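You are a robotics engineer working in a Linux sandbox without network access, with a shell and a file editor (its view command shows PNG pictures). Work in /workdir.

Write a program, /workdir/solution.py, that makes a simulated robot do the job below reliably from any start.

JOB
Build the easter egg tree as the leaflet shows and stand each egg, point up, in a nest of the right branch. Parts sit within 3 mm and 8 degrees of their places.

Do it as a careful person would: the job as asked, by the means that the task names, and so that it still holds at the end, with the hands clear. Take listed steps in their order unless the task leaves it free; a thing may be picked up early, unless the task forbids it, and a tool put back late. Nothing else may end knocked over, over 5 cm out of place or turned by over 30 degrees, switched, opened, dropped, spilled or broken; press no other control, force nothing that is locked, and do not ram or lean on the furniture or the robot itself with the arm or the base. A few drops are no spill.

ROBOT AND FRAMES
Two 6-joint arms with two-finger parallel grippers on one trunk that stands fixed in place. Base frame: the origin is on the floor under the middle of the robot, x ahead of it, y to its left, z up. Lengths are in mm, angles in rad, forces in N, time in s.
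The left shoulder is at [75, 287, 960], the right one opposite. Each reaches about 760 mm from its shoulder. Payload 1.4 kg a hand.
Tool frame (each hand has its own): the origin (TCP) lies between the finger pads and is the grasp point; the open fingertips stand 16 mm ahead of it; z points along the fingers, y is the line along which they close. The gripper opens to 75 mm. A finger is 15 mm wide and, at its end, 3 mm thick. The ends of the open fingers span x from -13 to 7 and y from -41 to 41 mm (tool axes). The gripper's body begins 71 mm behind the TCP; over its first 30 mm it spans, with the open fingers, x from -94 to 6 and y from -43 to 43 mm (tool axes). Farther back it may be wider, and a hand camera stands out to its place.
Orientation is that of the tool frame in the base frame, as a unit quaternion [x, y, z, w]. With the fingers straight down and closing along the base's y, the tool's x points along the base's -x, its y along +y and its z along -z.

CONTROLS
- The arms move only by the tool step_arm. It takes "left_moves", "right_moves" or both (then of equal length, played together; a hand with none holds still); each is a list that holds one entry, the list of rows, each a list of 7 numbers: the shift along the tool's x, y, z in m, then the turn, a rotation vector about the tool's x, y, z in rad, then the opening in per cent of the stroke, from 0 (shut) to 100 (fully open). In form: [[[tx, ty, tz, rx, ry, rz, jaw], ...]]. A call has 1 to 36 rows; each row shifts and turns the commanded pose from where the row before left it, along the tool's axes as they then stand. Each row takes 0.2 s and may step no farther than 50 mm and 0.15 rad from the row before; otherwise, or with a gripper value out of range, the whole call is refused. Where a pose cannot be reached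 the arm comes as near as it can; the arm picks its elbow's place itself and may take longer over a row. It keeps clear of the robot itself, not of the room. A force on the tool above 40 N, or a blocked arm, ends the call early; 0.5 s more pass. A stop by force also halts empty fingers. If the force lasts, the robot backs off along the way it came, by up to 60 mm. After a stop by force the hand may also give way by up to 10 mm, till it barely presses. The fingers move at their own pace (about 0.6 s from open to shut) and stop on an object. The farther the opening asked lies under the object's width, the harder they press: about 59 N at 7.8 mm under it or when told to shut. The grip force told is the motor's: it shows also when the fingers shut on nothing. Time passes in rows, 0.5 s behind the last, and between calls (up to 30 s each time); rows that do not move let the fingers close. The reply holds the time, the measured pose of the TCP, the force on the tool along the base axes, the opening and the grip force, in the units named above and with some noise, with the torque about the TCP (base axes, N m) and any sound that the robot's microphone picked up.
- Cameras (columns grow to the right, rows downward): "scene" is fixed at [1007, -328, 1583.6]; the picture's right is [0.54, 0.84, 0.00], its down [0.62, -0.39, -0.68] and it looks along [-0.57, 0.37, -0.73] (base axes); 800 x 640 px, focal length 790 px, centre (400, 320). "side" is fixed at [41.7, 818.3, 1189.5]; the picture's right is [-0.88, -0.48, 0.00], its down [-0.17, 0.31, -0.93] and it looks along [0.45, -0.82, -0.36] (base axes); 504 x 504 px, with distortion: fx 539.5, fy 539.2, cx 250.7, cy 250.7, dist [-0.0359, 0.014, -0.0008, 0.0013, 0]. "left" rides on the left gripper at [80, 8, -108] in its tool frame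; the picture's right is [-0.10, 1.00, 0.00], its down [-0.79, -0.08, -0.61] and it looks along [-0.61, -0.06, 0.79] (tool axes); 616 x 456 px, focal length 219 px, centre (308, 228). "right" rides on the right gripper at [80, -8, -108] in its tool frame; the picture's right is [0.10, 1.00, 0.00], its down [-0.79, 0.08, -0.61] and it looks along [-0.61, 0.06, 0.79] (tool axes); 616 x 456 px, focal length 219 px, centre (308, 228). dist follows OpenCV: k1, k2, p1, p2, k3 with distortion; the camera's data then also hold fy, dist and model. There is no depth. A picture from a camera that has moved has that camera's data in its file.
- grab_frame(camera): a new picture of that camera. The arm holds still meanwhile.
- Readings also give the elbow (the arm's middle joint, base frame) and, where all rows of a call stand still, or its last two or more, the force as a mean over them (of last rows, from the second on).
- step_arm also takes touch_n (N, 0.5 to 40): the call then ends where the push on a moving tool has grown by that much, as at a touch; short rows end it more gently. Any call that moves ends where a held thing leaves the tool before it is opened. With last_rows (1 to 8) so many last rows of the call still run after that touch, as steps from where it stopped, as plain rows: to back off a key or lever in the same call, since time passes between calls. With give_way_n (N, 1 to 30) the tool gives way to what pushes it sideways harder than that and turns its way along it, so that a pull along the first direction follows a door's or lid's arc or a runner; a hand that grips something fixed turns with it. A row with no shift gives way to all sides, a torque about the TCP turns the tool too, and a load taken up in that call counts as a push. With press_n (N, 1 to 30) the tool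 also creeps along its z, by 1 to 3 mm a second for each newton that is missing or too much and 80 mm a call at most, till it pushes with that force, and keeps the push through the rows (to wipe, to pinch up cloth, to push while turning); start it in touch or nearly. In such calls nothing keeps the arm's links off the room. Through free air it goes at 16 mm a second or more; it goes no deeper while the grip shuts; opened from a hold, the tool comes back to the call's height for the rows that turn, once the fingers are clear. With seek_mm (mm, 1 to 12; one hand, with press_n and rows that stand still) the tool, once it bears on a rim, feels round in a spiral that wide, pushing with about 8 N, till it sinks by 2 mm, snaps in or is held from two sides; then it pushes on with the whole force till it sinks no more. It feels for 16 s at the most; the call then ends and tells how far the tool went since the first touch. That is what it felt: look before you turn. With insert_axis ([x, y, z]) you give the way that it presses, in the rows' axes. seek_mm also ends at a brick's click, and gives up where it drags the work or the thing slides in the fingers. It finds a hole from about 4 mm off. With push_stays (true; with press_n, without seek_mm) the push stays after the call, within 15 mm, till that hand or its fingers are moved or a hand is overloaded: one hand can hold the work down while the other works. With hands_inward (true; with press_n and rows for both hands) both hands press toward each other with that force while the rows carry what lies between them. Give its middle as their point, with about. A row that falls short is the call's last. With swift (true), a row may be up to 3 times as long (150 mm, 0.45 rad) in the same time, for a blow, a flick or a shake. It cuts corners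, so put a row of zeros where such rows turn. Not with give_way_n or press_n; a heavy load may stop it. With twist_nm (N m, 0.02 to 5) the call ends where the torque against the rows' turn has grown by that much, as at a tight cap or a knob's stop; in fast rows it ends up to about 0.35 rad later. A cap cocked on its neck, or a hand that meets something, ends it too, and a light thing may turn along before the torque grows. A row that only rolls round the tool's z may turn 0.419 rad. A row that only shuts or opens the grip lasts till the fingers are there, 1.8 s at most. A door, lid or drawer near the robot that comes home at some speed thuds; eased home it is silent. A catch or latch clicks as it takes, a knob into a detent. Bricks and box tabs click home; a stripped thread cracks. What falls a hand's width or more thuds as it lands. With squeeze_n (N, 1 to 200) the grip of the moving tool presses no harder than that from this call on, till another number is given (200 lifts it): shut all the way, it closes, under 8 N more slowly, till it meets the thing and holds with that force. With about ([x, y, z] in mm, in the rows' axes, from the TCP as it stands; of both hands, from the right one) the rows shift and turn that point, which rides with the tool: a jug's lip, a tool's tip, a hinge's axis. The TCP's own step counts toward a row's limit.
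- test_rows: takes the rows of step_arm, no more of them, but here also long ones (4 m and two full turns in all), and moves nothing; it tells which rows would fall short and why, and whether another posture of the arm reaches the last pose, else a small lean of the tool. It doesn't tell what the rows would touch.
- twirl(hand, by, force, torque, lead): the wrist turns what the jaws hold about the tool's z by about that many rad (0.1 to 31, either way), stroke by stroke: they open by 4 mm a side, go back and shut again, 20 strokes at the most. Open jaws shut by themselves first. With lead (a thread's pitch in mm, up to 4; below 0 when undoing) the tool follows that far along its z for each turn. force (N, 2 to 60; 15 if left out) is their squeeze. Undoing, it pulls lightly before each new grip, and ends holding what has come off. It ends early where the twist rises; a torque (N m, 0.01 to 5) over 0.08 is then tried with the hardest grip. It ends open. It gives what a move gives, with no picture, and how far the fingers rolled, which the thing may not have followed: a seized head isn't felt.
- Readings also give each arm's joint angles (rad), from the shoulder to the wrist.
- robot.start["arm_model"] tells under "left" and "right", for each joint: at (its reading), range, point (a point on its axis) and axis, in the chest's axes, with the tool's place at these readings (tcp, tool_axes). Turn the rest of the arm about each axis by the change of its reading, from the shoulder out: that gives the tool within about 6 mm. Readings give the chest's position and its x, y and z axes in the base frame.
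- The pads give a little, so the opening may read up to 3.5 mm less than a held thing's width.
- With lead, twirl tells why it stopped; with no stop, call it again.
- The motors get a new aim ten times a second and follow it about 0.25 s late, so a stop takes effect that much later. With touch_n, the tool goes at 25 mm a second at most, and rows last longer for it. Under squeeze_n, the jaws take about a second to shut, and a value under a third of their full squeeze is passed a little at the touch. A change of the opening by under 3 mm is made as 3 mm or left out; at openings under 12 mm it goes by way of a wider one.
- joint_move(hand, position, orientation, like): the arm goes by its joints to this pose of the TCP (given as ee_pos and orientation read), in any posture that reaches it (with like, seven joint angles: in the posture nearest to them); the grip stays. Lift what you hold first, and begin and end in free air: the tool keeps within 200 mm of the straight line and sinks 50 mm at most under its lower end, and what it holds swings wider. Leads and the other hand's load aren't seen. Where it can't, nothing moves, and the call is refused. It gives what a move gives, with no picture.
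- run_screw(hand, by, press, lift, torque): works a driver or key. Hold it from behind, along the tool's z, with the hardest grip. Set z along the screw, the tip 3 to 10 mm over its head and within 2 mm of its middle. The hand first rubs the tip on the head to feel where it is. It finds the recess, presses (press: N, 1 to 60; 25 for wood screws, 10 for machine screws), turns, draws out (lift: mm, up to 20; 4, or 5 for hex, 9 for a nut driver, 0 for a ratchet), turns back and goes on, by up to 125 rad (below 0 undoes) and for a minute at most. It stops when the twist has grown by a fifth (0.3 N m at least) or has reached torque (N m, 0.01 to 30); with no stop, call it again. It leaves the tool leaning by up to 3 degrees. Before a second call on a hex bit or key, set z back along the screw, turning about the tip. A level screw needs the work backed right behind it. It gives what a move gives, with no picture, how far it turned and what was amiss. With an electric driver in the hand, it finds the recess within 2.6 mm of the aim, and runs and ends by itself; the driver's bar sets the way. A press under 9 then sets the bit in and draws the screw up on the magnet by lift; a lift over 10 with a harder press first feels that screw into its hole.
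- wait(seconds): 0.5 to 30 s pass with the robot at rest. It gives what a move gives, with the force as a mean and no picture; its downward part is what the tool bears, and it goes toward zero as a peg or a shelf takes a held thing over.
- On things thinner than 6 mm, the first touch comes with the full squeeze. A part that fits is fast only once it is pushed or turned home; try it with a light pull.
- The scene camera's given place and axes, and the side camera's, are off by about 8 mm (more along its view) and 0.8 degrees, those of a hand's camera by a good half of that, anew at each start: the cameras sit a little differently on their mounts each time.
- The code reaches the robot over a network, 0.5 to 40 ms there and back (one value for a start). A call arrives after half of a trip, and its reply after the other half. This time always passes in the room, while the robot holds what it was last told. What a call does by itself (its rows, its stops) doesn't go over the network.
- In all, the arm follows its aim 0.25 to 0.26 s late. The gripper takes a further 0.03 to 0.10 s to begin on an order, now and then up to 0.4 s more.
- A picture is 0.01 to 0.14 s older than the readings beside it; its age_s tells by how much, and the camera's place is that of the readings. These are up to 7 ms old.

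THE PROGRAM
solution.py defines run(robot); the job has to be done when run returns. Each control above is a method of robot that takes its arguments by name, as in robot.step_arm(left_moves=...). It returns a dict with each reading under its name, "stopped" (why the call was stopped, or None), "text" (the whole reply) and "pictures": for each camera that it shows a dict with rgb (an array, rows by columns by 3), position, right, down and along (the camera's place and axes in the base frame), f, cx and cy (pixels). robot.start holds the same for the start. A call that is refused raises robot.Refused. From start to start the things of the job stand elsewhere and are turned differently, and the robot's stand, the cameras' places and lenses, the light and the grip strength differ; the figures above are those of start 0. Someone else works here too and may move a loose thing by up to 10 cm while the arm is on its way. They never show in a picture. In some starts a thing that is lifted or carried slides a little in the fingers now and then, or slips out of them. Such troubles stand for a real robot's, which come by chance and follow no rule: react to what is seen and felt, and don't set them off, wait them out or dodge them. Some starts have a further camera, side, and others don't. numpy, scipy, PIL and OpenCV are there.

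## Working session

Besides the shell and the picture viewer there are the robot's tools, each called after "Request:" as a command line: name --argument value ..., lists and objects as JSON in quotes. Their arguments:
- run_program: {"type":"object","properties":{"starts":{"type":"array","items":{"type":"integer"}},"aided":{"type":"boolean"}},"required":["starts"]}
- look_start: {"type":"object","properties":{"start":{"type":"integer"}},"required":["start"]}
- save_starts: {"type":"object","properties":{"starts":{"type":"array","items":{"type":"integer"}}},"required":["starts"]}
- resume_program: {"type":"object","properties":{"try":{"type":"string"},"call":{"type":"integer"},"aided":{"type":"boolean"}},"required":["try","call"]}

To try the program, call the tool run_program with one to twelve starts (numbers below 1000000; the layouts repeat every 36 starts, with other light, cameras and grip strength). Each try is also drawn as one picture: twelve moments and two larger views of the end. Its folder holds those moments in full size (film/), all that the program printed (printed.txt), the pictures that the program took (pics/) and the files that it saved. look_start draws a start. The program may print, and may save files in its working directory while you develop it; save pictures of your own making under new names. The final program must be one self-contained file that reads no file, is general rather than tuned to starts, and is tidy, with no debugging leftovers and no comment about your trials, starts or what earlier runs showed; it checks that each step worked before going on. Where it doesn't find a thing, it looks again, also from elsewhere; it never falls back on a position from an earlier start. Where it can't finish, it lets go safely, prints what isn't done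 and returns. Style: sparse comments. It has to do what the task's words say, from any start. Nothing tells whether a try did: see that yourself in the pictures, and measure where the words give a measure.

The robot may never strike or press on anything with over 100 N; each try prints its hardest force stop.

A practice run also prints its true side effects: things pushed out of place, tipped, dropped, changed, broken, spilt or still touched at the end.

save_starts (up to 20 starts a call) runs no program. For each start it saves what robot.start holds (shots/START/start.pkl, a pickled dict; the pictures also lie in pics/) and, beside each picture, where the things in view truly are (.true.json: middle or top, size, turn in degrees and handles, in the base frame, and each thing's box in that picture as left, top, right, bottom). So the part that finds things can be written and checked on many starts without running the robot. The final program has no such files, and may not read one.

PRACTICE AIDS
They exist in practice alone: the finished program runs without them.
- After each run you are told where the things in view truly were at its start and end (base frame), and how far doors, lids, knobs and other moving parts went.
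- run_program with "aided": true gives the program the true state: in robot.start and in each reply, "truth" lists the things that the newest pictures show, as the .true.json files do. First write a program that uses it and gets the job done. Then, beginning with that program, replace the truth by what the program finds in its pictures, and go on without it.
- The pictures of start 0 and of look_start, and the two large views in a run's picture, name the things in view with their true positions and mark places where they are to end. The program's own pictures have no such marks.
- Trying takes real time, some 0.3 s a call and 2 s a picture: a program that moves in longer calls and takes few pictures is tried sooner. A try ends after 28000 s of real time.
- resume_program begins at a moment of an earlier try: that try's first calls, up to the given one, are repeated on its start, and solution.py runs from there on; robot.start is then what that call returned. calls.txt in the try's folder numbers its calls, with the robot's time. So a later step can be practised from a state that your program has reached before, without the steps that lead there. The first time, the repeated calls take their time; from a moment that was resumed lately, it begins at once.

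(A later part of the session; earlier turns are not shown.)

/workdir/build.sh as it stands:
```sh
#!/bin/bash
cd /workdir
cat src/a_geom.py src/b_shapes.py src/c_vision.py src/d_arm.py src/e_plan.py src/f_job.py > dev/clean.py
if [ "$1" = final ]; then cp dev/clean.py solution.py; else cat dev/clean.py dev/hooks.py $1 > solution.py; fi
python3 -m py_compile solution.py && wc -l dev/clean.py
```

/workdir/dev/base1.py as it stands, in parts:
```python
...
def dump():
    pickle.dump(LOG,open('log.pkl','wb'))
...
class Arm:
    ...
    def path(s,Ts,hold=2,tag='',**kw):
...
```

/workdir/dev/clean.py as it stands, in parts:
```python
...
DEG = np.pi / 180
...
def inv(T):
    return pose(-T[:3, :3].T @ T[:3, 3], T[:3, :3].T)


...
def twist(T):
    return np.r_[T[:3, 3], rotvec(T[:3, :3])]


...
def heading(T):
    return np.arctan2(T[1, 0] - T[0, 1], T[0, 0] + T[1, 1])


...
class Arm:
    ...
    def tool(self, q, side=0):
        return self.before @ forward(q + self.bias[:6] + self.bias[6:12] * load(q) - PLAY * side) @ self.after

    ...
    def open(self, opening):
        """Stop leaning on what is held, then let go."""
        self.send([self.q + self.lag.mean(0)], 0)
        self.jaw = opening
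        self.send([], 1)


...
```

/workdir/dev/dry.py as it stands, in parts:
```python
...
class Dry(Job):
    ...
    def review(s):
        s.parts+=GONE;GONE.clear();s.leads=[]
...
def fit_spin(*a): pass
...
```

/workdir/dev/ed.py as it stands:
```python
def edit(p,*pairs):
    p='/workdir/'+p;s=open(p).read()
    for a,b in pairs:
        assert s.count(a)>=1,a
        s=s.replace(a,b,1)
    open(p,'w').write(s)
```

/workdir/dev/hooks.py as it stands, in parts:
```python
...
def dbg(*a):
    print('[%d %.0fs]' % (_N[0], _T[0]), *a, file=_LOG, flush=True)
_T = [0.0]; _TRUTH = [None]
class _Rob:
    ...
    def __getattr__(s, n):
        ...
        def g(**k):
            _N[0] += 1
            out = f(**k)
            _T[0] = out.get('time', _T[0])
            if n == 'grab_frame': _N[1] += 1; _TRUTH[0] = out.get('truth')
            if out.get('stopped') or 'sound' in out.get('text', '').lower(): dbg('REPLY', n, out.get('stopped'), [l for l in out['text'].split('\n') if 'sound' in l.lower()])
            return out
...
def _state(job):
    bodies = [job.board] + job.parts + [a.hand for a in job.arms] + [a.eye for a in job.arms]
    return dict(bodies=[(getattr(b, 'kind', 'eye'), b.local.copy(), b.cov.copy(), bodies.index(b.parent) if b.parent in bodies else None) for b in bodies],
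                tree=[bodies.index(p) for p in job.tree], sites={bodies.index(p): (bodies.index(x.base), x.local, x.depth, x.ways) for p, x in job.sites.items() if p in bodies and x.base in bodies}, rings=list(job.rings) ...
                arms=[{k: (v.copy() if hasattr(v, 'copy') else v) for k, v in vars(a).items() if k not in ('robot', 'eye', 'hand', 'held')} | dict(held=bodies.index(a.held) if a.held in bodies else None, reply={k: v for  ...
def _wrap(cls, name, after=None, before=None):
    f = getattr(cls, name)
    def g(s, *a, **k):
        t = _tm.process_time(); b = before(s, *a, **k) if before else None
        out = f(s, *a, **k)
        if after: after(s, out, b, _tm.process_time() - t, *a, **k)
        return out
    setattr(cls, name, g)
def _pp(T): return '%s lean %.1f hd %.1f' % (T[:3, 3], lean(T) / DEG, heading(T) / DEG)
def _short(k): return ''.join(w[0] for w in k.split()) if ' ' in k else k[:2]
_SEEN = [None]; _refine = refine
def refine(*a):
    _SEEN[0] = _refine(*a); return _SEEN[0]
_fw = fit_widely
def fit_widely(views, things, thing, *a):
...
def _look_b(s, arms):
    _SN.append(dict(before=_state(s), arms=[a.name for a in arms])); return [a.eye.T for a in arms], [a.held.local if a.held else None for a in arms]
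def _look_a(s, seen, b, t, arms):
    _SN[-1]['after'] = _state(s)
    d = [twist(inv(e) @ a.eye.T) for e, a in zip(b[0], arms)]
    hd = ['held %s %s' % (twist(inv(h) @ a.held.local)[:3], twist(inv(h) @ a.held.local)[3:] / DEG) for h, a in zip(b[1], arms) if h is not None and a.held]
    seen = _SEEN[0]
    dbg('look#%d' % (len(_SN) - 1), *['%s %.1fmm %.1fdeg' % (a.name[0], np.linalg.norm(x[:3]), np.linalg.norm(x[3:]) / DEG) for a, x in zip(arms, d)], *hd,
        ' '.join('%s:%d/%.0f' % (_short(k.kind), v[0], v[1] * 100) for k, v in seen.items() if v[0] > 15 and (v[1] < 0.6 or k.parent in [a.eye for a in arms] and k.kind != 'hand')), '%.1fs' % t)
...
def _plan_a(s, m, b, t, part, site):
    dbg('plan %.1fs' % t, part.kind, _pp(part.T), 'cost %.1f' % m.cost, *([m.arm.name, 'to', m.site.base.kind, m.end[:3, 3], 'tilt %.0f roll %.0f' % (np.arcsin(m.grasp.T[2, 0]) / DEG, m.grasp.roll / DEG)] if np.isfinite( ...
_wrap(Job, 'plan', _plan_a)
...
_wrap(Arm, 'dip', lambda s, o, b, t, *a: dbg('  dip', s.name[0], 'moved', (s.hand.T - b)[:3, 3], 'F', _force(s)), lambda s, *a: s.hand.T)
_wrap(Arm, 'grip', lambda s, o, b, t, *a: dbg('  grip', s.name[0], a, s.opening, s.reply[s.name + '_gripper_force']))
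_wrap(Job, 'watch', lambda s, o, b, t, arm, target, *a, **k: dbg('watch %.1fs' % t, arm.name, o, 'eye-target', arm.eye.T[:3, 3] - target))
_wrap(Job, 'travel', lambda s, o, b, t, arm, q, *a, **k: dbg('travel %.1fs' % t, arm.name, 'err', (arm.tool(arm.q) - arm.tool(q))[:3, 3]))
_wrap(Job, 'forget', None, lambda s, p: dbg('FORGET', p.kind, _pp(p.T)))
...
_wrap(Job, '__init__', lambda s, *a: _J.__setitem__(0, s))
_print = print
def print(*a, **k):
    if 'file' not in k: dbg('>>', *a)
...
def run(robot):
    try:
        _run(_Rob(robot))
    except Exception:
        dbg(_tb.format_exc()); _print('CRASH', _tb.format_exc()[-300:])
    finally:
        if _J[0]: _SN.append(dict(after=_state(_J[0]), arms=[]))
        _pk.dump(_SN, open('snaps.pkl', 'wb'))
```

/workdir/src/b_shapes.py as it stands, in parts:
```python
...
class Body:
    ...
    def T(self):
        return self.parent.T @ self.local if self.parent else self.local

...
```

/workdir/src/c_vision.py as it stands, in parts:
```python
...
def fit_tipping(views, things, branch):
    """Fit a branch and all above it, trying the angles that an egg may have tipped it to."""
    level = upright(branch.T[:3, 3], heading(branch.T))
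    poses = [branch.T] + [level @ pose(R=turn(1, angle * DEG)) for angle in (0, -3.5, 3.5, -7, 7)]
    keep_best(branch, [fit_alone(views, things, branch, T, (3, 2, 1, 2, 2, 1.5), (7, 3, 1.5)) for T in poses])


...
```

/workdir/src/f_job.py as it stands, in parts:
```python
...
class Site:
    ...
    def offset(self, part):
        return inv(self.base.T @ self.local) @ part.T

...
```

```bash
cd /workdir && sed -n 1,330p src/f_job.py
```

```text
# ---------------------------------------------------------------- the job

BOARD_LEVEL, NEST_FLOOR = 752.0, 4.0
STACK = ['trunk piece', 'long branch', 'trunk piece', 'middle branch', 'trunk piece', 'short branch', 'bird']
EGGS = {'red egg': 'long branch', 'blue egg': 'middle branch', 'yellow egg': 'short branch'}
PARTS = ['foot', *REACH, *EGGS, *EGGS, 'trunk piece', 'trunk piece', 'trunk piece', 'bird']
SYMMETRY = {'trunk piece': 4, 'bird': 1, **dict.fromkeys(REACH, 2)}
HOVER, SLACK = 32, 10


def opening_for(grasp):
    return min(grasp.width + 18, STROKE)


def middle(part):
    return apply(part.T, skin(part.kind)[0].mean(0))


class Site:
    """Where a part is to sit: a pose on a base, which the part enters from `depth` above, in any of `ways` turns."""

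    def __init__(self, base, local, depth, ways, supports):
        self.base, self.local, self.depth, self.ways, self.supports = base, local, depth, ways, supports
        self.lift = depth + (12 if base.kind in REACH else 22)

    def level(self, way=0, up=0):
        return self.base.levelled() @ self.local @ upright(UP * up, way * 2 * np.pi / self.ways)

    def at(self, way=0, up=0):
        """The part's pose: plumb, but where the site is while the tree leans."""
        return shifted(self.level(way, up), ((self.base.T - self.base.levelled()) @ self.local)[:3, 3])

    def offset(self, part):
        return inv(self.base.T @ self.local) @ part.T

    def near(self, part):
        centre = skin(part.kind)[0].mean(0)
        return np.linalg.norm(apply(self.offset(part), centre) - centre) < 22

    def holds(self, part, lenience=1.0):
        """An egg has to stand straight; any other part is straight once it is down on its peg."""
        off, (far, leaning) = self.offset(part), (3.5, 5.5) if part.kind in EGGS else (5, 9)
        return (np.linalg.norm(apply(off, UP * 15) - UP * 15) < far * lenience and lean(off) < leaning * DEG * lenience
                and abs(wrap(heading(off), 2 * np.pi / self.ways)) < 7 * DEG * lenience)

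    def seat(self, part):
        """Take a part to sit as its peg allows."""
        off = self.offset(part)
        T = self.base.T @ self.local @ upright((*np.clip(off[:2, 3], -1, 1), 0), heading(off))
        part.put(T, (0.5, 0.5, 0.15, 0.2, 0.2, 1.5), self.supports[-1])


class Job:
    def __init__(self, robot):
        self.robot, self.arms = robot, [Arm(robot, 'left'), Arm(robot, 'right')]
        self.board = Thing('board', upright((450, 0, BOARD_LEVEL)), np.ones(6))
        self.furnish()
        self.parts, self.tree, self.sites, self.rings, self.leads, self.views, self.seen = [], [], {}, [], [], [], {}

    def furnish(self):
        """The table, the leaflet's stand behind the board, the robot's own platform and the layer that loose parts lie in."""
        self.table = fixture(box((-260, 600), (-900, 900), (-60, -12)), self.board)
        self.apron = fixture(box((-185, 185), (-410, 410), (-14, -12)), self.board, 'table')
        self.leaflet = fixture(slab([(195, -12), (330, 255), (600, 255), (600, -12)], 450), self.board)
        self.platform = fixture(box((-300, 188), (-418, 418), (808, 884)), None)
        self.layer = fixture(box((-230, 200), (-550, 550), (0, 58)), self.board)

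    @property
    def things(self):
        return [self.board, self.apron, self.platform] + self.parts + [arm.hand for arm in self.arms]

    @property
    def stack(self):
        """The parts that are threaded on the foot's peg and on each other, from the bottom up."""
        return [part for part in self.tree[2:] if part.kind not in EGGS]

    def other(self, arm):
        return self.arms[arm is self.arms[0]]

    def holder(self):
        return next((arm for arm in self.arms if arm.held), None)

    def loose(self, kind):
        return [part for part in self.parts if part.kind == kind and part not in self.tree]

    def missing(self):
        return list((Counter(PARTS) - Counter(part.kind for part in self.parts)).elements())

    def forget(self, part):
        """Give up a part's place as known; it is the first where the part will be sought."""
        self.parts.remove(part)
        self.tree = [other for other in self.tree if other is not part]
        self.leads.append(part)
        part.put(part.T if part.parent in self.tree else shifted(part.T, UP * (BOARD_LEVEL + 20 - middle(part)[2])), np.ones(6))
        for arm in self.arms:
            arm.held = None if arm.held is part else arm.held

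    # Looking

    def snap(self, arms):
        return [View(self.robot.grab_frame(camera=arm.name)['pictures'][arm.name], arm.eye) for arm in arms]

    def sight(self, arms, unsteady):
        """Take pictures and keep those whose camera can be fitted to the steady things. Returns their arms."""
        steady = [thing for thing in self.things if thing not in unsteady and thing.parent not in [arm.eye for arm in self.arms]]
        self.views, self.seen = [], {}
        for arm, view in zip(arms, self.snap(arms)):
            arm.tone = view.balance(self.things, arm.tone)
            if view.locate(self.things, steady) > -0.25:
                arm.eye.cov, arm.eye.rest = arm.spread, arm.expected
                self.views.append(view)
            else:
                arm.predict()
        return [arm for arm in arms if arm.eye in [view.eye for view in self.views]]

    def look(self, arms):
        """Fit the cameras, the hands and the parts to new pictures. Returns the share of each outline that is borne out."""
        tipping = self.stack if len(self.stack) == len(STACK) else []
        arms = self.sight(arms, riders(self.parts, tipping[0]) if tipping else [])
        if not arms:
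            return Counter()
        for part in self.parts:
            tips, turns = 0.8 * (part in tipping), 0.3 * (part.kind not in EGGS and part not in self.tree[:2])
            part.loosen((0.2, 0.2, 0.1 * tips, tips, tips, turns))
        wanted = self.parts + [arm.hand for arm in arms]
        self.seen = refine(self.views, self.things, [arm.eye for arm in arms] + wanted, (7, 4, 2.5, 1.5), [self.board] + wanted)
        for branch in tipping[1::2]:
            if self.seen[branch][0] > 40 and self.seen[branch][1] < 0.6:
                fit_tipping(self.views, self.things, branch)
                self.seen = refine(self.views, self.things, riders(self.parts, tipping[0]), (4, 2.5, 1.5), self.parts)
        for arm in arms:
            arm.learn()
        return Counter({thing: share for thing, (_, share) in self.seen.items()})

    def spots(self):
        """Points on the board and on the table round it where a part may rest."""
        cells = np.mgrid[-240:191:4, -560:561:4].reshape(2, -1).T
        spots = apply(self.board.T, np.c_[cells, np.where((abs(cells) < (150, 370)).all(1), 0, -12)])
        return spots[spots[:, 0] > 205]

    def seats(self, kind):
        """The sites on the tree where a lost part of this kind may have come to rest."""
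        due, site = self.next_step() if self.tree else (None, None)
        return self.nests(REACH, self.parts) if kind in EGGS else [site] * (kind == due)

    def add(self, part):
        for site in self.seats(part.kind):
            if site.near(part):
                part.put(part.T, (2, 2, 2, 5, 5, 10), site.supports[-1])
        self.parts.append(part)
        if part.kind == 'foot':
            part.put(upright(part.T[:3, 3], heading(self.board.T)), (3, 3, 0.1, 0.1, 0.1, 0.1))
            self.tree = [part, Thing('peg', part.T, (0.3, 0.3, 0.1, 0.1, 0.1, 1.5), part)]
            self.parts.append(self.tree[1])
        refine(self.views, self.things, [view.eye for view in self.views] + self.parts, (5, 3, 1.5))
        if part.kind == 'trunk piece':
            fit_spin(self.views, self.things, part)

    def search(self, trust=0.85):
        """Seek the missing parts in the newest pictures, the plainest first. What is seen but not trusted becomes a lead."""
        while self.views and self.missing():
            fits = [find(self.views, self.things, kind, self.spots(), [site.at() for site in self.seats(kind)])
                    for kind in dict.fromkeys(self.missing())]
            fits, count = sorted(filter(None, fits), key=lambda fit: -fit.trust), len(self.parts)
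            for fit in fits:
                if fit.trust > max(trust, fits[0].trust - 0.3) and Room(self.things).gap(part_balls(fit.thing.kind, fit.T)) > -6:
                    self.add(fit.thing)
            if len(self.parts) == count:
                self.leads += [fit.thing for fit in fits if all(np.linalg.norm(middle(lead) - middle(fit.thing)) > 30 for lead in self.leads)]
                break
        self.leads = [lead for lead in self.leads if lead.kind in self.missing()]

    def review(self, trust=0.85):
        """Give up the parts that the newest pictures do not bear out, and seek them there."""
        fixed = self.tree[:2] + self.stack[:len(STACK) - 1] + [arm.held for arm in self.arms]
        for part, (count, share) in self.seen.items():
            if part in self.parts and part not in fixed:
                blurred = count > 35 and share < (0.3 if part.kind == 'bird' else 0.4)
                if blurred or share < 0.6 and likeness(self.views, self.things, part).wrong > 0.4:
                    self.forget(part)
        self.search(trust)

    def survey(self):
        for arm in self.arms:
            arm.follow([arm.home])
        told, self.views = np.array([arm.eye.T[:3, 3] for arm in self.arms]), self.snap(self.arms)
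        for arm, view in zip(self.arms, self.views):
            T, arm.tone = find_board(view, BOARD_LEVEL)
            if arm is self.arms[0]:
                self.board.local = T
            arm.eye.local = self.board.T @ inv(T) @ arm.eye.T
            arm.eye.loosen((15, 15, 0, 0, 0, 2))
            view.balance(self.things, arm.tone)
            refine([view], self.things, [arm.eye], (30, 20, 12, 6, 3, 2), [self.board])
            arm.tone = view.balance(self.things, arm.tone)
            refine([view], self.things, [arm.hand], (16, 10, 5, 2), [arm.hand])
        # Lay the scene where both cameras are nearest to their readings.
        seen = np.array([arm.eye.T[:3, 3] for arm in self.arms])
        yaw = np.angle(complex(*(told[0] - told[1])[:2]) / complex(*(seen[0] - seen[1])[:2]))
        shift = upright(told.mean(0) * (1, 1, 0), yaw) @ pose(-seen.mean(0) * (1, 1, 0))
        for body in [self.board] + [arm.eye for arm in self.arms]:
            body.local = shift @ body.local
        self.search()
        for arm in self.arms:
            arm.learn()
        for y in (225, -250):
            self.examine(apply(self.board.T, (0, y, 20)), lambda ray: abs(ray[1]) + 0.2)

    def examine(self, target, worth, trust=0.85):
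        """Look at a place from near by, with the arm on its side if it can, and seek the missing parts there."""
        for arm in sorted(self.arms, key=lambda arm: np.linalg.norm(arm.foot[:3, 3] - target)):
            if self.watch(arm, target, worth):
                self.look([arm])
                return self.review(trust)

    def seek(self, kinds):
        """Follow the leads, and look at one place after another until no part of these kinds is missing."""
        tour, followed = list(product((0, 1), [(0, -280), (0, 0), (0, 280), (-120, -120), (-120, 120), (0, -440), (0, 440)])), []
        while tour:
            repeats = [sum(np.linalg.norm(middle(lead) - place) < 40 for place in followed) for lead in self.leads]
            if min(repeats, default=3) < 3:
                lead = self.leads.pop(np.argmin(repeats))
                across = lead.T[:3, 1] if lead.kind == 'bird' else turn(2, min(repeats) * 2.1) @ (0.3, 0, -1)
                followed.append(middle(lead))
                self.examine(middle(lead), lambda ray: abs(ray @ across) ** 2, 0.8 - 0.13 * min(repeats))
            elif set(kinds) & set(self.missing()):
                axis, (x, y) = tour.pop(0)
                self.examine(apply(self.board.T, (x, y, 20)), lambda ray: abs(ray[axis]) + 0.2)
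            else:
                break
        self.leads = []

    # Moving

    def load(self, arm):
        hand = hand_balls(round(max(arm.opening, arm.jaw)))
        return np.r_[hand, part_balls(arm.held.kind, inv(arm.hand.T) @ arm.held.T)] if arm.held else hand

    def obstacles(self, but):
        return [self.board, self.table, self.leaflet, self.platform] + [part for part in self.parts if part is not but]

    def room(self, arm, more=np.zeros((0, 4))):
        """What is in the arm's way: while a part is missing, that is the whole layer that it may lie in."""
        other = self.other(arm)
        balls = np.r_[other.balls(other.q, self.load(other)), more] + (0, 0, 0, 12)
        return Room(self.obstacles(arm.held) + [self.layer] * bool(self.missing()), balls)

    def way(self, arm, goal):
        """A free way to a posture; the other arm is parked if it bars it."""
        if goal is None:
            raise Mishap(f'the {arm.name} arm cannot reach')
        other, hand = self.other(arm), self.load(arm)
        barred = apart(self.room(arm).balls, arm.balls(goal, hand)).min() < 15
        way = None if barred else route(arm, goal, self.room(arm), hand, 200)
        if way is None and abs(other.q - other.park).max() > 0.1:
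            aside = route(other, other.park, self.room(other), self.load(other), 1500)
            if aside:
                other.follow(aside)
        way = way or route(arm, goal, self.room(arm), hand, 1500)
        if way is None:
            raise Mishap(f'no free way for the {arm.name} arm')
        return way

    def travel(self, arm, T):
        """Take the tool to T; where the arm is unsure of its place, look before the last stretch."""
        way = self.way(arm, arm.joints(T, 0, SPARE))
        far = [i for i, q in enumerate(way) if np.linalg.norm((arm.tool(q) - T)[:3, 3]) > 55]
        if far and arm.unsure(way[-1]) > 5:
            arm.follow(way[:far[-1] + 1])
            self.look([arm])
            way = self.way(arm, arm.joints(T, 0, SPARE))
        arm.follow(way)

    def watch(self, arm, target, worth=None, keep_off=np.zeros((0, 4))):
        """Bring the arm's camera to a place with a clear view of the target."""
        room, hand, other, tries = self.room(arm, keep_off), self.load(arm), self.other(arm), 0
        points = target + np.array(box((-12, 12), (-12, 12), (-10, 14)))
        for q in vantages(arm, target, worth):
            if room.gap(arm.balls(q, hand)) < 22:
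                continue
            fingers = Thing('hand', arm.tool(q), np.ones(6))
            fingers.solids, eye = arm.hand.solids, (fingers.T @ arm.mount)[:3, 3]
            depth = cast(self.parts + [self.platform, other.hand, fingers], eye, unit(points - eye))[0]
            if (depth < np.linalg.norm(points - eye, axis=1) - 45).sum() > 1:
                continue
            way, tries = route(arm, q, self.room(arm), hand, 150), tries + 1
            if way:
                arm.follow(way)
            if way or tries == 4:
                return bool(way)
        return False

    # Choosing holds

    def best_move(self, kind, start, site, picking, placing):
        """The easiest hold that takes a part from the pose `start` to the site, and its pose there."""
        best, goals = SimpleNamespace(cost=np.inf), [site.at(way) for way in range(site.ways)]
        for arm, family in product(self.arms, grasps(kind, start, site.ways)):
            if family[0].rough and site.base.kind in PEGS:
                continue
            tools = [goal @ family[0].T for goal in goals]
            costs = [placing(arm, tool, family[0].width + SLACK, site.lift) for tool in tools]
            for grasp in family if min(costs) < best.cost else ():
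                cost = min(costs) + picking(arm, start @ grasp.T, opening_for(grasp), HOVER) + 3 * grasp.rough
                if cost < best.cost:
                    best = SimpleNamespace(cost=cost, arm=arm, grasp=grasp, site=site, end=tools[np.argmin(costs)] @ inv(grasp.T))
        return best

    def nests(self, branches, eggs):
        """The nests of these branches that hold none of these eggs."""
        sites = [Site(branch, pose((side * REACH[branch.kind], 0, NEST_FLOOR)), NEST_TOP - NEST_FLOOR, 72, [branch])
                 for branch in self.tree if branch.kind in branches for side in (-1, 1)]
        return [site for site in sites if not any(site.near(egg) for egg in eggs if egg.kind in EGGS)]

    def stands(self, part, lying, near):
        """Free places to put a part down and take a new hold, the nearest first."""
        rest, yaws = np.eye(4), (0, 90) if part.kind in REACH else range(0, 360, 45) if part.kind == 'bird' else (0,)
        if lying:
            rest, yaws = upright((0, 0, 0), -np.arctan2(part.T[1, 2], part.T[0, 2])) @ pose(R=part.T[:3, :3]), range(0, 360, 45)
            points = apply(rest, skin(part.kind)[0])
            rest = shifted(rest, -np.r_[points.mean(0)[:2], points[:, 2].min()])
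        in_ring = part.kind in EGGS and not lying
        rows = [(x, 0) for x in (-100, -30, 40, 105)] + [(-195, -12)] * int(self.board.T[0, 3] > 480 and part.kind in REACH)
        places = self.rings if in_ring else [(x, y, z) for x, z in rows for y in range(-330, 331, 55)]
        room, found = Room([thing for thing in self.parts if thing is not part]), []
        for p, yaw in product(sorted(places, key=lambda p: np.linalg.norm(apply(self.board.T, p) - near)), yaws):
            local = upright(p, yaw * DEG) @ rest
            points = part_balls(part.kind, local)[:, :3]
```

```bash
cd /workdir && sed -n 330,640p src/f_job.py; cat dev/dry.py
```

```text
            points = part_balls(part.kind, local)[:, :3]
            ringed = not in_ring and self.rings and cdist(self.rings, points).min() < 35
            level = (points[:, 0] < -160).all() if p[2] else (abs(points[:, :2]) < (140, 360)).all()
            if level and not ringed and room.gap(part_balls(part.kind, self.board.T @ local)) > 14:
                ways = 1 if lying or part.kind == 'bird' else 2 if part.kind in REACH else 24
                found.append(Site(self.board, local, 8 * in_ring, ways, []))
        return found

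    def rater(self, part, supports):
        return Rater(self.obstacles(part), [self.board, self.table, *supports])

    def plan(self, part, site):
        """The next move of a part toward its site: straight there, or to where a better hold can be taken."""
        @cache
        def rater(*supports):
            return self.rater(part, supports)

        def move(start, supports, goal):
            return self.best_move(part.kind, start, goal, rater(*supports), rater(*goal.supports))

        def via(best, stands, enough, onward):
            for i, stand in enumerate(stands):
                if best.cost < enough + 12 * i / len(stands):
                    break
                first = move(part.T, under, stand)
                if first.cost + 3 < best.cost and not (stand.near(part) and np.trace(stand.offset(part)) > 3.8):
                    first.cost += 3 + onward(first.end, stand.supports)
                    best = min(best, first, key=lambda option: option.cost)
            return best

        under, halfway, lying = part.chain()[1:3], (part.T[:3, 3] + site.base.T[:3, 3]) / 2, lean(part.T) > 0.8
        stands = self.stands(part, False, halfway)
        nests = [nest for nest in self.nests(REACH, self.parts) if not np.allclose(nest.at(), site.at())] * (part.kind in EGGS)
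        best = via(move(part.T, under, site), nests + stands, 7, lambda T, on: min(move(T, on, site).cost, 12 if lying else np.inf))
        if lying and best.cost > 24:
            best = via(best, self.stands(part, True, halfway), 24, lambda T, on: 15 + min(move(T, on, goal).cost for goal in stands[:40:5]))
        return best

    # Handling

    def confirm(self, arm, part, least):
        """Look at a part that is about to be taken: someone may have moved it."""
        if self.look([arm])[part] < least:
            self.forget(part)
        self.review()
        if part not in self.parts:
            raise Mishap(f'the {part.kind} is not where it was')

    def pick(self, part, move, least):
        arm, grasp, start = move.arm, move.grasp, part.T
        planned, lying, arm.jaw = start @ grasp.T, lean(start) > 0.8, opening_for(grasp)
        self.travel(arm, shifted(planned, UP * HOVER))
        part.loosen((3, 3, 0, 0, 0, 0 if part.kind in EGGS and not lying else 5))
        self.confirm(arm, part, least)
        if part.kind == 'trunk piece':
            fit_spin(self.views, self.things, part)
        grasp = min((other for family in grasps(part.kind, part.T, move.site.ways) for other in family),
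                    key=lambda other: np.linalg.norm((part.T @ other.T - planned)[:3] * (1, 1, 1, 0.005)))
        if not np.isfinite(self.easiest_way(arm, part, move.site, grasp.T, grasp.width)[0]):
            raise Mishap(f'the {part.kind} is turned otherwise than it seemed')
        arm.line(part.T @ grasp.T)
        for _ in range(4):
            self.confirm(arm, part, least - 0.15)
            off = (part.T @ grasp.T - arm.hand.T)[:3, 3]
            if abs(off @ arm.hand.T[:3, 1]) < 2 and abs(off[2]) < 1.8 and np.linalg.norm(off) < 3:
                break
            arm.hit(part.T @ grasp.T, UP * 8)
        arm.shut(20 if part.kind in EGGS else 40)
        if not -4.5 < arm.opening - grasp.width < 3:
            arm.open(opening_for(grasp))
            self.forget(part)
            raise Mishap(f'no hold on the {part.kind}')
        if part.kind in EGGS and not lying and not part.parent:
            place = apply(inv(self.board.T), start[:3, 3]) * (1, 1, 0)
            self.rings = [ring for ring in self.rings if np.linalg.norm(ring - place) > 20] + [place]
        # The pads bring the part to the middle between them.
        tool, point = arm.hand.T, apply(part.T, grasp.point)
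        part.put(shifted(part.T, -tool[:3, 1] * apply(inv(tool), point)[1]), (1, 1, 0.4, 1.5, 1.5, 3 * (part.kind not in EGGS) + 0.1))
        arm.held = part
        self.look([arm])
        part.put(part.T, (0.3, 0.3, 0.3, 1, 1, 2), arm.eye)
        arm.line(shifted(arm.hand.T, UP * HOVER))

    def tool_for(self, arm, T):
        return T @ inv(arm.held.T) @ arm.hand.T

    def track(self, arms, slide, site):
        """Look, allowing for the held part having slid by about `slide` mm, and try wider if it does not fit."""
        arm, part = arms[0], arms[0].held
        part.loosen(np.array([1, 1, 1.5, 1.7, 1.7, 1.7]) * slide)
        if site.base.kind in PEGS:
            site.base.loosen((0.5, 0.5, 0.1, 0, 0, 0))
        if self.look(arms)[part] < (0.45 if part.kind == 'bird' else 0.6) and self.views:
            fit_widely(self.views, self.things, part, arm.hand.T[:3, :3], (5, 0.5, 6, 2, 12, 2))

    def entry_miss(self, arm, tip):
        """How far beside the tip the shoulder alone would bring the held part's socket; its height; the shoulder's way."""
        mouth = arm.held.T[:3, 3]
        arc = np.cross(arm.before[:3, :3] @ turn(2, arm.q[0])[:, 1], mouth - apply(arm.foot, links(arm.q)[0]))
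        height = mouth[2] - tip[2, 3]
        return abs((mouth - arc * height / arc[2] - tip[:3, 3]) @ tip[:3, :2]).max(), height, arc / arc[2], -arc[2]

    def enter(self, arms, site, way):
        """Line the held part's socket up with the peg and lower it over the tip, trying round about if it stands on it."""
        arm = arms[0]
        for offset in [(0, 0), (0, 0), (0.9, 0.9), (-0.9, -0.9), (0.9, -0.9), (-0.9, 0.9)]:
            def tip():
                return site.at(way, site.depth) @ pose((*offset, 0))

            for attempt in range(14):
                arm.hit(self.tool_for(arm, shifted(tip(), 3.5 * self.entry_miss(arm, tip())[2])), UP * 9)
                if self.entry_miss(arm, tip())[0] < 0.7 + 0.04 * attempt or attempt % 5 == 4:
                    self.track(arms, 0.2, site)
                    if self.entry_miss(arm, tip())[0] < 0.55 + 0.04 * attempt:
                        break
            miss, height, _, lever = self.entry_miss(arm, tip())
            if miss < 2.5:
                arm.dip((height + 5) / lever)
                for _ in range(2):
                    if self.entry_miss(arm, tip())[1] > -3:
                        arm.line(self.tool_for(arm, shifted(tip(), -7 * UP)), 5)
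                if self.entry_miss(arm, tip())[1] < -3:
                    self.track(arms, 1, site)
                    if self.entry_miss(arm, tip())[1] < -2:
                        return
            arm.line(self.tool_for(arm, shifted(tip(), 10 * UP)))
            self.track(arms, 1, site)
            for thing in (arm.held, self.tree[-1]):
                if thing.kind in PEGS and self.views:
                    fit_spin(self.views, self.things, thing)
        raise Mishap(f'the {arm.held.kind} does not go on to the peg')

    def easiest_way(self, arm, part, site, hold, width):
        rate = self.rater(part, site.supports)
        return min((rate(arm, site.at(way) @ hold, round(width + SLACK), site.lift, -2), way) for way in range(site.ways))

    def way_into(self, arm, site):
        cost, way = self.easiest_way(arm, arm.held, site, inv(arm.held.T) @ arm.hand.T, arm.opening)
        return way if np.isfinite(cost) else None

    def bring(self, arm, site):
        """Carry the held part to above the site, with the other arm's camera looking across. Returns the turn and the arms."""
        other, arms = self.other(arm), [arm]
        for _ in range(3):
            way = self.way_into(arm, site)
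            if way is None:
                raise Mishap(f'the {arm.held.kind} is held awkwardly')
            tool = self.tool_for(arm, site.at(way))
            self.travel(arm, shifted(tool, UP * site.lift))
            if site.base is not self.board and len(arms) == 1:
                target = site.at(way, site.depth)[:3, 3]
                across, below = unit((target - arm.eye.T[:3, 3]) * (1, 1, 0)), arm.balls(arm.joints(tool, 0, np.inf), self.load(arm))
                arms += [other] * self.watch(other, target, lambda ray: np.linalg.norm(np.cross(ray, across)), below)
            self.track(arms, 1.5, site)
            if arm.held.kind == 'trunk piece' and self.views:
                fit_spin(self.views, self.things, arm.held)
            slid = twist(inv(tool) @ self.tool_for(arm, site.at(way)))
            if np.linalg.norm(slid[:3]) < 8 and np.linalg.norm(slid[3:]) < 8 * DEG:
                break
        return way, arms

    def put(self, arm, site):
        """Seat the held part in the site, let go and see how it sits."""
        part, (way, arms) = arm.held, self.bring(arm, site)
        if site.base.kind in PEGS:
            arm.line(self.tool_for(arm, site.at(way, site.depth + 10)))
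            self.track(arms, 0.3, site)
            self.enter(arms, site, way)
        elif site.depth:
            arm.line(self.tool_for(arm, site.at(way, site.depth)))
            self.track(arms, 0.3, site)
            for _ in range(4):
                arm.hit(self.tool_for(arm, site.at(way, 5)), UP * 8)
                if np.linalg.norm((part.T - site.at(way))[:2, 3]) < 1.2:
                    break
        for extra in (0.5, -0.5, -2):
            arm.line(self.tool_for(arm, site.level(way, extra)), 8)
            self.track(arms, 0.7, site)
            if (part.T - site.at(way))[2, 3] < 2:
                break
        arm.open(arm.opening + SLACK)
        goal, held, arm.held = site.at(way), part.T, None
        free = bool(site.depth) or lean(goal) > 0.8
        part.put(pose(np.r_[held[:2, 3], goal[2, 3]], (held if part.kind in EGGS else goal)[:3, :3]),
                 (1, 1, 1, 2, 2, 3) if free else (2, 2, 0.1, 0.1, 0.1, 5), site.supports[-1] if site.supports else None)
        arm.line(shifted(arm.hand.T, UP * site.lift))
        if self.look(arms)[part] < 0.5 and self.views and free:
            fit_widely(self.views, self.things, part, np.eye(3), (4, 4, 8, 8, 8, 5))
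        self.review()

    def set_down(self, arm):
        """Put the held part on the board: upright if the hold allows it, else as it comes."""
        here = arm.held.T[:3, 3]
        for stand in self.stands(arm.held, False, here) + self.stands(arm.held, True, here):
            if self.way_into(arm, stand) is not None:
                return self.put(arm, stand)
        raise Mishap(f'there is no place to put the {arm.held.kind} down')

    def advance(self, kind, site, attempt):
        """Make one move toward having a part of this kind in the site."""
        if self.holder():
            self.track([self.holder()], 1.5, site)
            return self.set_down(self.holder())
        if kind == 'bird' and attempt == 0:
            for bird in self.loose(kind):
                self.forget(bird)
        self.seek([] if self.loose(kind) else [kind])
        parts = [part for part in self.loose(kind) if site.near(part)] or self.loose(kind)
        if not parts:
            raise Mishap(f'the {kind} is not to be found')
        if site.holds(parts[0], 1 + 0.1 * attempt):
            return
        # What is near the foot goes first: the branches will hang over it.
        for part in sorted(parts, key=lambda part: np.linalg.norm((part.T - self.tree[0].T)[:2, 3])):
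            move = self.plan(part, site)
            if np.isfinite(move.cost):
                break
        else:
            self.forget(part)
            raise Mishap(f'no hold takes the {kind} to its place')
        self.pick(part, move, (0.4 if kind == 'bird' else 0.55) - 0.03 * attempt)
        self.put(move.arm, move.site)

    def fill(self, kind, site):
        for attempt in range(12):
            try:
                self.advance(kind, site, attempt)
            except Mishap as trouble:
                print(trouble)
            arm = self.holder()
            if arm and arm.opening < 8:
                self.forget(arm.held)
            for part in self.loose(kind):
                if not self.holder() and site.holds(part, 1 + 0.1 * attempt):
                    if kind not in EGGS:
                        site.seat(part)
                    self.tree.append(part)
                    self.sites[part] = site
                    return
        raise Mishap(f'the {kind} is not in its place')

    def next_step(self):
        """The kind of part that the leaflet asks for next and its site, or no kind when all are there."""
        under = self.tree[:2] + self.stack
        if len(self.stack) < len(STACK):
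            kind, owner = STACK[len(self.stack)], [part for part in under if part.kind in PEGS][-1]
            seat = PEGS[owner.kind][0] + BAR_TOP * (under[-1] is not owner)
            square = heading(inv(owner.T) @ self.board.T)
            yaw = square - wrap(square, np.pi / 2) + np.clip(wrap(square, np.pi / 2), -2.5 * DEG, 2.5 * DEG)
            yaw += np.pi / 2 * (kind in ('long branch', 'short branch'))
            return kind, Site(owner, upright(UP * seat, yaw), PEGS[owner.kind][1] - seat, SYMMETRY[kind], under[-2:])
        for kind, branch in EGGS.items():
            # The nest that is harder to reach goes first, while the other can still serve for a change of hold.
            supply = np.mean([egg.T[:3, 3] for egg in self.parts if egg.kind == kind] or [UP], 0) * (0, 1, 1)
            for site in sorted(self.nests([branch], self.tree), key=lambda site: -np.linalg.norm(site.at()[:3, 3] - supply)):
                return kind, site
        return None, None

    def inspect(self):
        """Look the tree over from both sides; an egg or the bird that does not sit right counts as loose again."""
        arms = [arm for arm in self.arms if self.watch(arm, self.tree[0].T[:3, 3] + UP * 130, lambda ray: abs(ray[1]))]
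        tops = [part for part in self.tree if part.kind in EGGS or part.kind == 'bird']
        for part in tops:
            part.loosen((0.7, 0.7, 0.7, 2, 2, 0))
        self.look(arms)
        self.review()
        self.tree = [part for part in self.tree if part not in tops or self.sites[part].holds(part, 1.3)]

    def build(self):
        self.survey()
        self.seek(PARTS)
        if not self.tree:
            raise Mishap('the foot is not to be found')
        for _ in range(24):
            if not self.next_step()[0]:
                self.inspect()
            if not self.next_step()[0]:
                return
            self.fill(*self.next_step())
        raise Mishap('not all parts stay in their places')

    def withdraw(self):
        for arm in self.arms:
            try:
                if arm.held:
                    self.set_down(arm)
                arm.follow(self.way(arm, arm.park))
            except Mishap as trouble:
                print(trouble)


def run(robot):
    job = Job(robot)
    try:
        job.build()
    except Mishap as trouble:
        print(f'Not done: {trouble}. Not on the tree:', ', '.join((Counter(PARTS) - Counter(part.kind for part in job.tree)).elements()))
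    job.withdraw()
# kinematic dry run with perfect sight
import sys,os,pickle,json,glob,time
os.makedirs('/tmp/dry%d'%os.getpid(),exist_ok=True);os.chdir('/tmp/dry%d'%os.getpid())
exec(compile(open('/workdir/dev/clean.py').read(),'/workdir/dev/clean.py','exec'))
np.set_printoptions(precision=1,suppress=True,linewidth=200)
def kind_of(n): return n.replace(' easter','').replace('pale work ','').replace('egg tree ','').replace('wooden ','')
def true_pose(o):
    k=kind_of(o['name']);c=np.array(o['centre'])
    if o['tilt']<5: return upright([c[0],c[1],752],0 if k=='board' else (o['yaw']+90*(k=='bird'))*DEG)
    R=turn(2,o['yaw']*DEG)@(turn(1,np.pi/2)@turn(2,.3) if k!='bird' else turn(0,99*DEG))
    if k=='trunk piece' and c[1]>-200 and c[0]<400 and R[0,2]>0: R=turn(2,np.pi)@R
    P=np.concatenate([s.points for s in SHAPES[k]])@R.T
    if FLIP: R=turn(2,FLIP*DEG)@R;P=P@turn(2,FLIP*DEG).T
    t=c-(P.min(0)+P.max(0))/2;t[2]=(740 if c[2]<760 else 752)-P[:,2].min()
    return pose(t,R)
class Mock:
    class Refused(Exception): pass
    def __init__(s,st):
        s.start=pickle.load(open(f'/workdir/shots/{st}/start.pkl','rb'));tr={}
        for f in glob.glob(f'/workdir/shots/{st}/pics/*.true.json'):
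            for o in json.load(open(f))['things']: tr[tuple(o['centre'])]=o
        s.tr=list(tr.values());s.t=0;s.calls=0;s.pics=0
class Dry(Job):
    def survey(s):
        for o in s.robot.tr:
            k=kind_of(o['name'])
            if k=='board': s.board.local=true_pose(o)
            elif k in SHAPES: s.parts.append(Thing(k,true_pose(o),np.ones(6)))
        f=s.loose('foot')[0];s.tree=[f,Thing('peg',upright(f.T[:3,3]),np.ones(6),f)];s.parts.append(s.tree[1])
        for a in s.arms: a.follow([a.home]);a.doubt*=0.01
    def look(s,arms):
        s.robot.pics+=len(arms);return {t:1 for t in s.things}
    def plan(s,part,site):
        m=Job.plan(s,part,site);m.goal=site;return m
    def review(s):
        s.parts+=GONE;GONE.clear();s.leads=[]
    def forget(s,p):
        T=p.T;Job.forget(s,p);p.local=T;GONE.append(p)
    def pick(s,part,m,least):
        W[0]=m.grasp.width
        if VERB or m.cost>12: LOG.append('%s %s c%.0f%s t%.0f%s'%(part.kind.split()[0],m.arm.name[0],m.cost,'*'*(m.site is not m.goal),np.arcsin(m.grasp.T[2,0])/DEG,' rough'*m.grasp.rough))
        N[0]+=1
        Job.pick(s,part,m,least)
    def watch(s,arm,t,*a,**k):
        o=Job.watch(s,arm,t,*a,**k);d=np.linalg.norm(arm.eye.T[:3,3]-t)
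        if not o or d>300: LOG.append('watch %s %.0f'%(o,d))
        return o
def fit_spin(*a): pass
FLIP=float(os.environ.get('FLIP',0));GONE=[];W=[0];N=[0];VERB=os.environ.get('V')
def send(s,aims,rest,**o):
    n=0
    for aim in aims:
        w=twist(inv(forward(s.q))@forward(aim));n+=int(max(np.linalg.norm(w[:3])/48,np.linalg.norm(w[3:])/.145))+1
        s.q=np.clip(s.q,aim-s.lag[1],aim-s.lag[0])
    s.robot.t+=.2*(n+rest)+.5;s.robot.calls+=1
    s.opening=s.jaw if s.jaw else W[0];s.predict()
Arm.send=send
def print(*a):
    if 'placed' not in a: LOG.append('!'+' '.join(map(str,a)))
    if sum(l[0]=='!' for l in LOG)>2: raise KeyError('many')
if __name__=='__main__':
  for st in map(int,sys.argv[1:]):
    LOG=[];GONE.clear();N[0]=0;t0=time.time();rb=Mock(st);j=Dry(rb)
    try: j.build();j.withdraw()
    except (Mishap,KeyError) as e: LOG.append('FAIL '+str(e))
    sys.stdout.write('%d: picks %d sim %.0fs pics %d cpu %.0fs | %s\n'%(st,N[0],rb.t,rb.pics,time.time()-t0,' | '.join(LOG)));sys.stdout.flush()
```

```bash
cd /workdir && python3 - <<'E'
import sys; sys.path.insert(0,'dev')
from ed import edit
edit('dev/hooks.py',
("            if n == 'grab_frame': _N[1] += 1; _TRUTH[0] = out.get('truth')\n",
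 "            if n == 'grab_frame': _N[1] += 1; _TRUTH[0] = out.get('truth'); _TR[_N[1]] = out.get('truth')\n            if _T[0] > _CAP: raise TimeoutError('cap')\n"),
("_T = [0.0]; _TRUTH = [None]","_T = [0.0]; _TRUTH = [None]; _TR = {}; _CAP = 1300"),
("_SEEN = [None]; _refine = refine\ndef refine(*a):\n    _SEEN[0] = _refine(*a); return _SEEN[0]\n",
 "_MER = []\n_wrap(View, 'locate', lambda s, o, b, t, *a: _MER.append(o))\n"
 "_ft = fit_tipping\ndef fit_tipping(views, things, thing):\n    T = thing.T; _ft(views, things, thing); dbg('  tipping', thing.kind, twist(inv(T) @ thing.T)[3:] / DEG)\n"
 "_fs = fit_spin\ndef fit_spin(views, things, thing):\n    T = thing.T; _fs(views, things, thing); dbg('  spin', thing.kind, 'by %.1f' % (twist(inv(T) @ thing.T)[5] / DEG), 'hd %.1f' % (heading(thing.T) / DEG))\n"),
("    _SN.append(dict(before=_state(s), arms=[a.name for a in arms]));","    _MER.clear(); _SN.append(dict(before=_state(s), arms=[a.name for a in arms]));"),
("    seen = _SEEN[0]\n","    seen = s.seen\n"),
("*['%s %.1fmm %.1fdeg' % (a.name[0], np.linalg.norm(x[:3]), np.linalg.norm(x[3:]) / DEG) for a, x in zip(arms, d)]","*['%s %.1fmm %.1fdeg m%.2f' % (a.name[0], np.linalg.norm(x[:3]), np.linalg.norm(x[3:]) / DEG, m) for a, x, m in zip(arms, d, _MER)]"),
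("'tilt %.0f roll %.0f' % (np.arcsin(m.grasp.T[2, 0]) / DEG, m.grasp.roll / DEG)","'tilt %.0f rough %d' % (np.arcsin(m.grasp.T[2, 0]) / DEG, m.grasp.rough)"),
("_wrap(Arm, 'grip', lambda s, o, b, t, *a: dbg('  grip', s.name[0], a, s.opening, s.reply[s.name + '_gripper_force']))",
 "_wrap(Arm, 'shut', lambda s, o, b, t, *a: dbg('  grip', s.name[0], a, s.opening, s.reply[s.name + '_gripper_force']))\n_wrap(Arm, 'open', lambda s, o, b, t, *a: dbg('  open', s.name[0], a, s.opening))"),
("lambda s, o, b, t, arm, q, *a, **k: dbg('travel %.1fs' % t, arm.name, 'err', (arm.tool(arm.q) - arm.tool(q))[:3, 3]))","lambda s, o, b, t, arm, T, *a, **k: dbg('travel %.1fs' % t, arm.name, 'err', (arm.tool(arm.q) - T)[:3, 3]))"),
("        _pk.dump(_SN, open('snaps.pkl', 'wb'))","        _pk.dump(_SN, open('snaps.pkl', 'wb')); _pk.dump(_TR, open('truth.pkl', 'wb'))"),
("_print = print\n","_wrap(Job, 'inspect', lambda s, *a: dbg('INSPECT', '; '.join('%s %s' % (_short(p.kind), _pp(x.offset(p))) for p, x in s.sites.items() if p in s.parts)))\n_print = print\n"),
)
edit('dev/dry.py',("    def review(s):","    def review(s,*a):"))
E
./build.sh && export OMP_NUM_THREADS=1 && timeout 300 python3 dev/dry.py 0 4; ls runs
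```

```text
1722 dev/clean.py
0: picks 14 sim 460s pics 181 cpu 45s | watch True 333
4: picks 17 sim 531s pics 213 cpu 57s | 
003_start0
004_start13
004_start2
004_start27
004_start4
005_start0
005_start1
005_start3
005_start6
006_start0
007_start0
008_start0
009_start0
009_start13
009_start15
009_start20
009_start27
009_start3
009_start6
009_start8
010_start27
```

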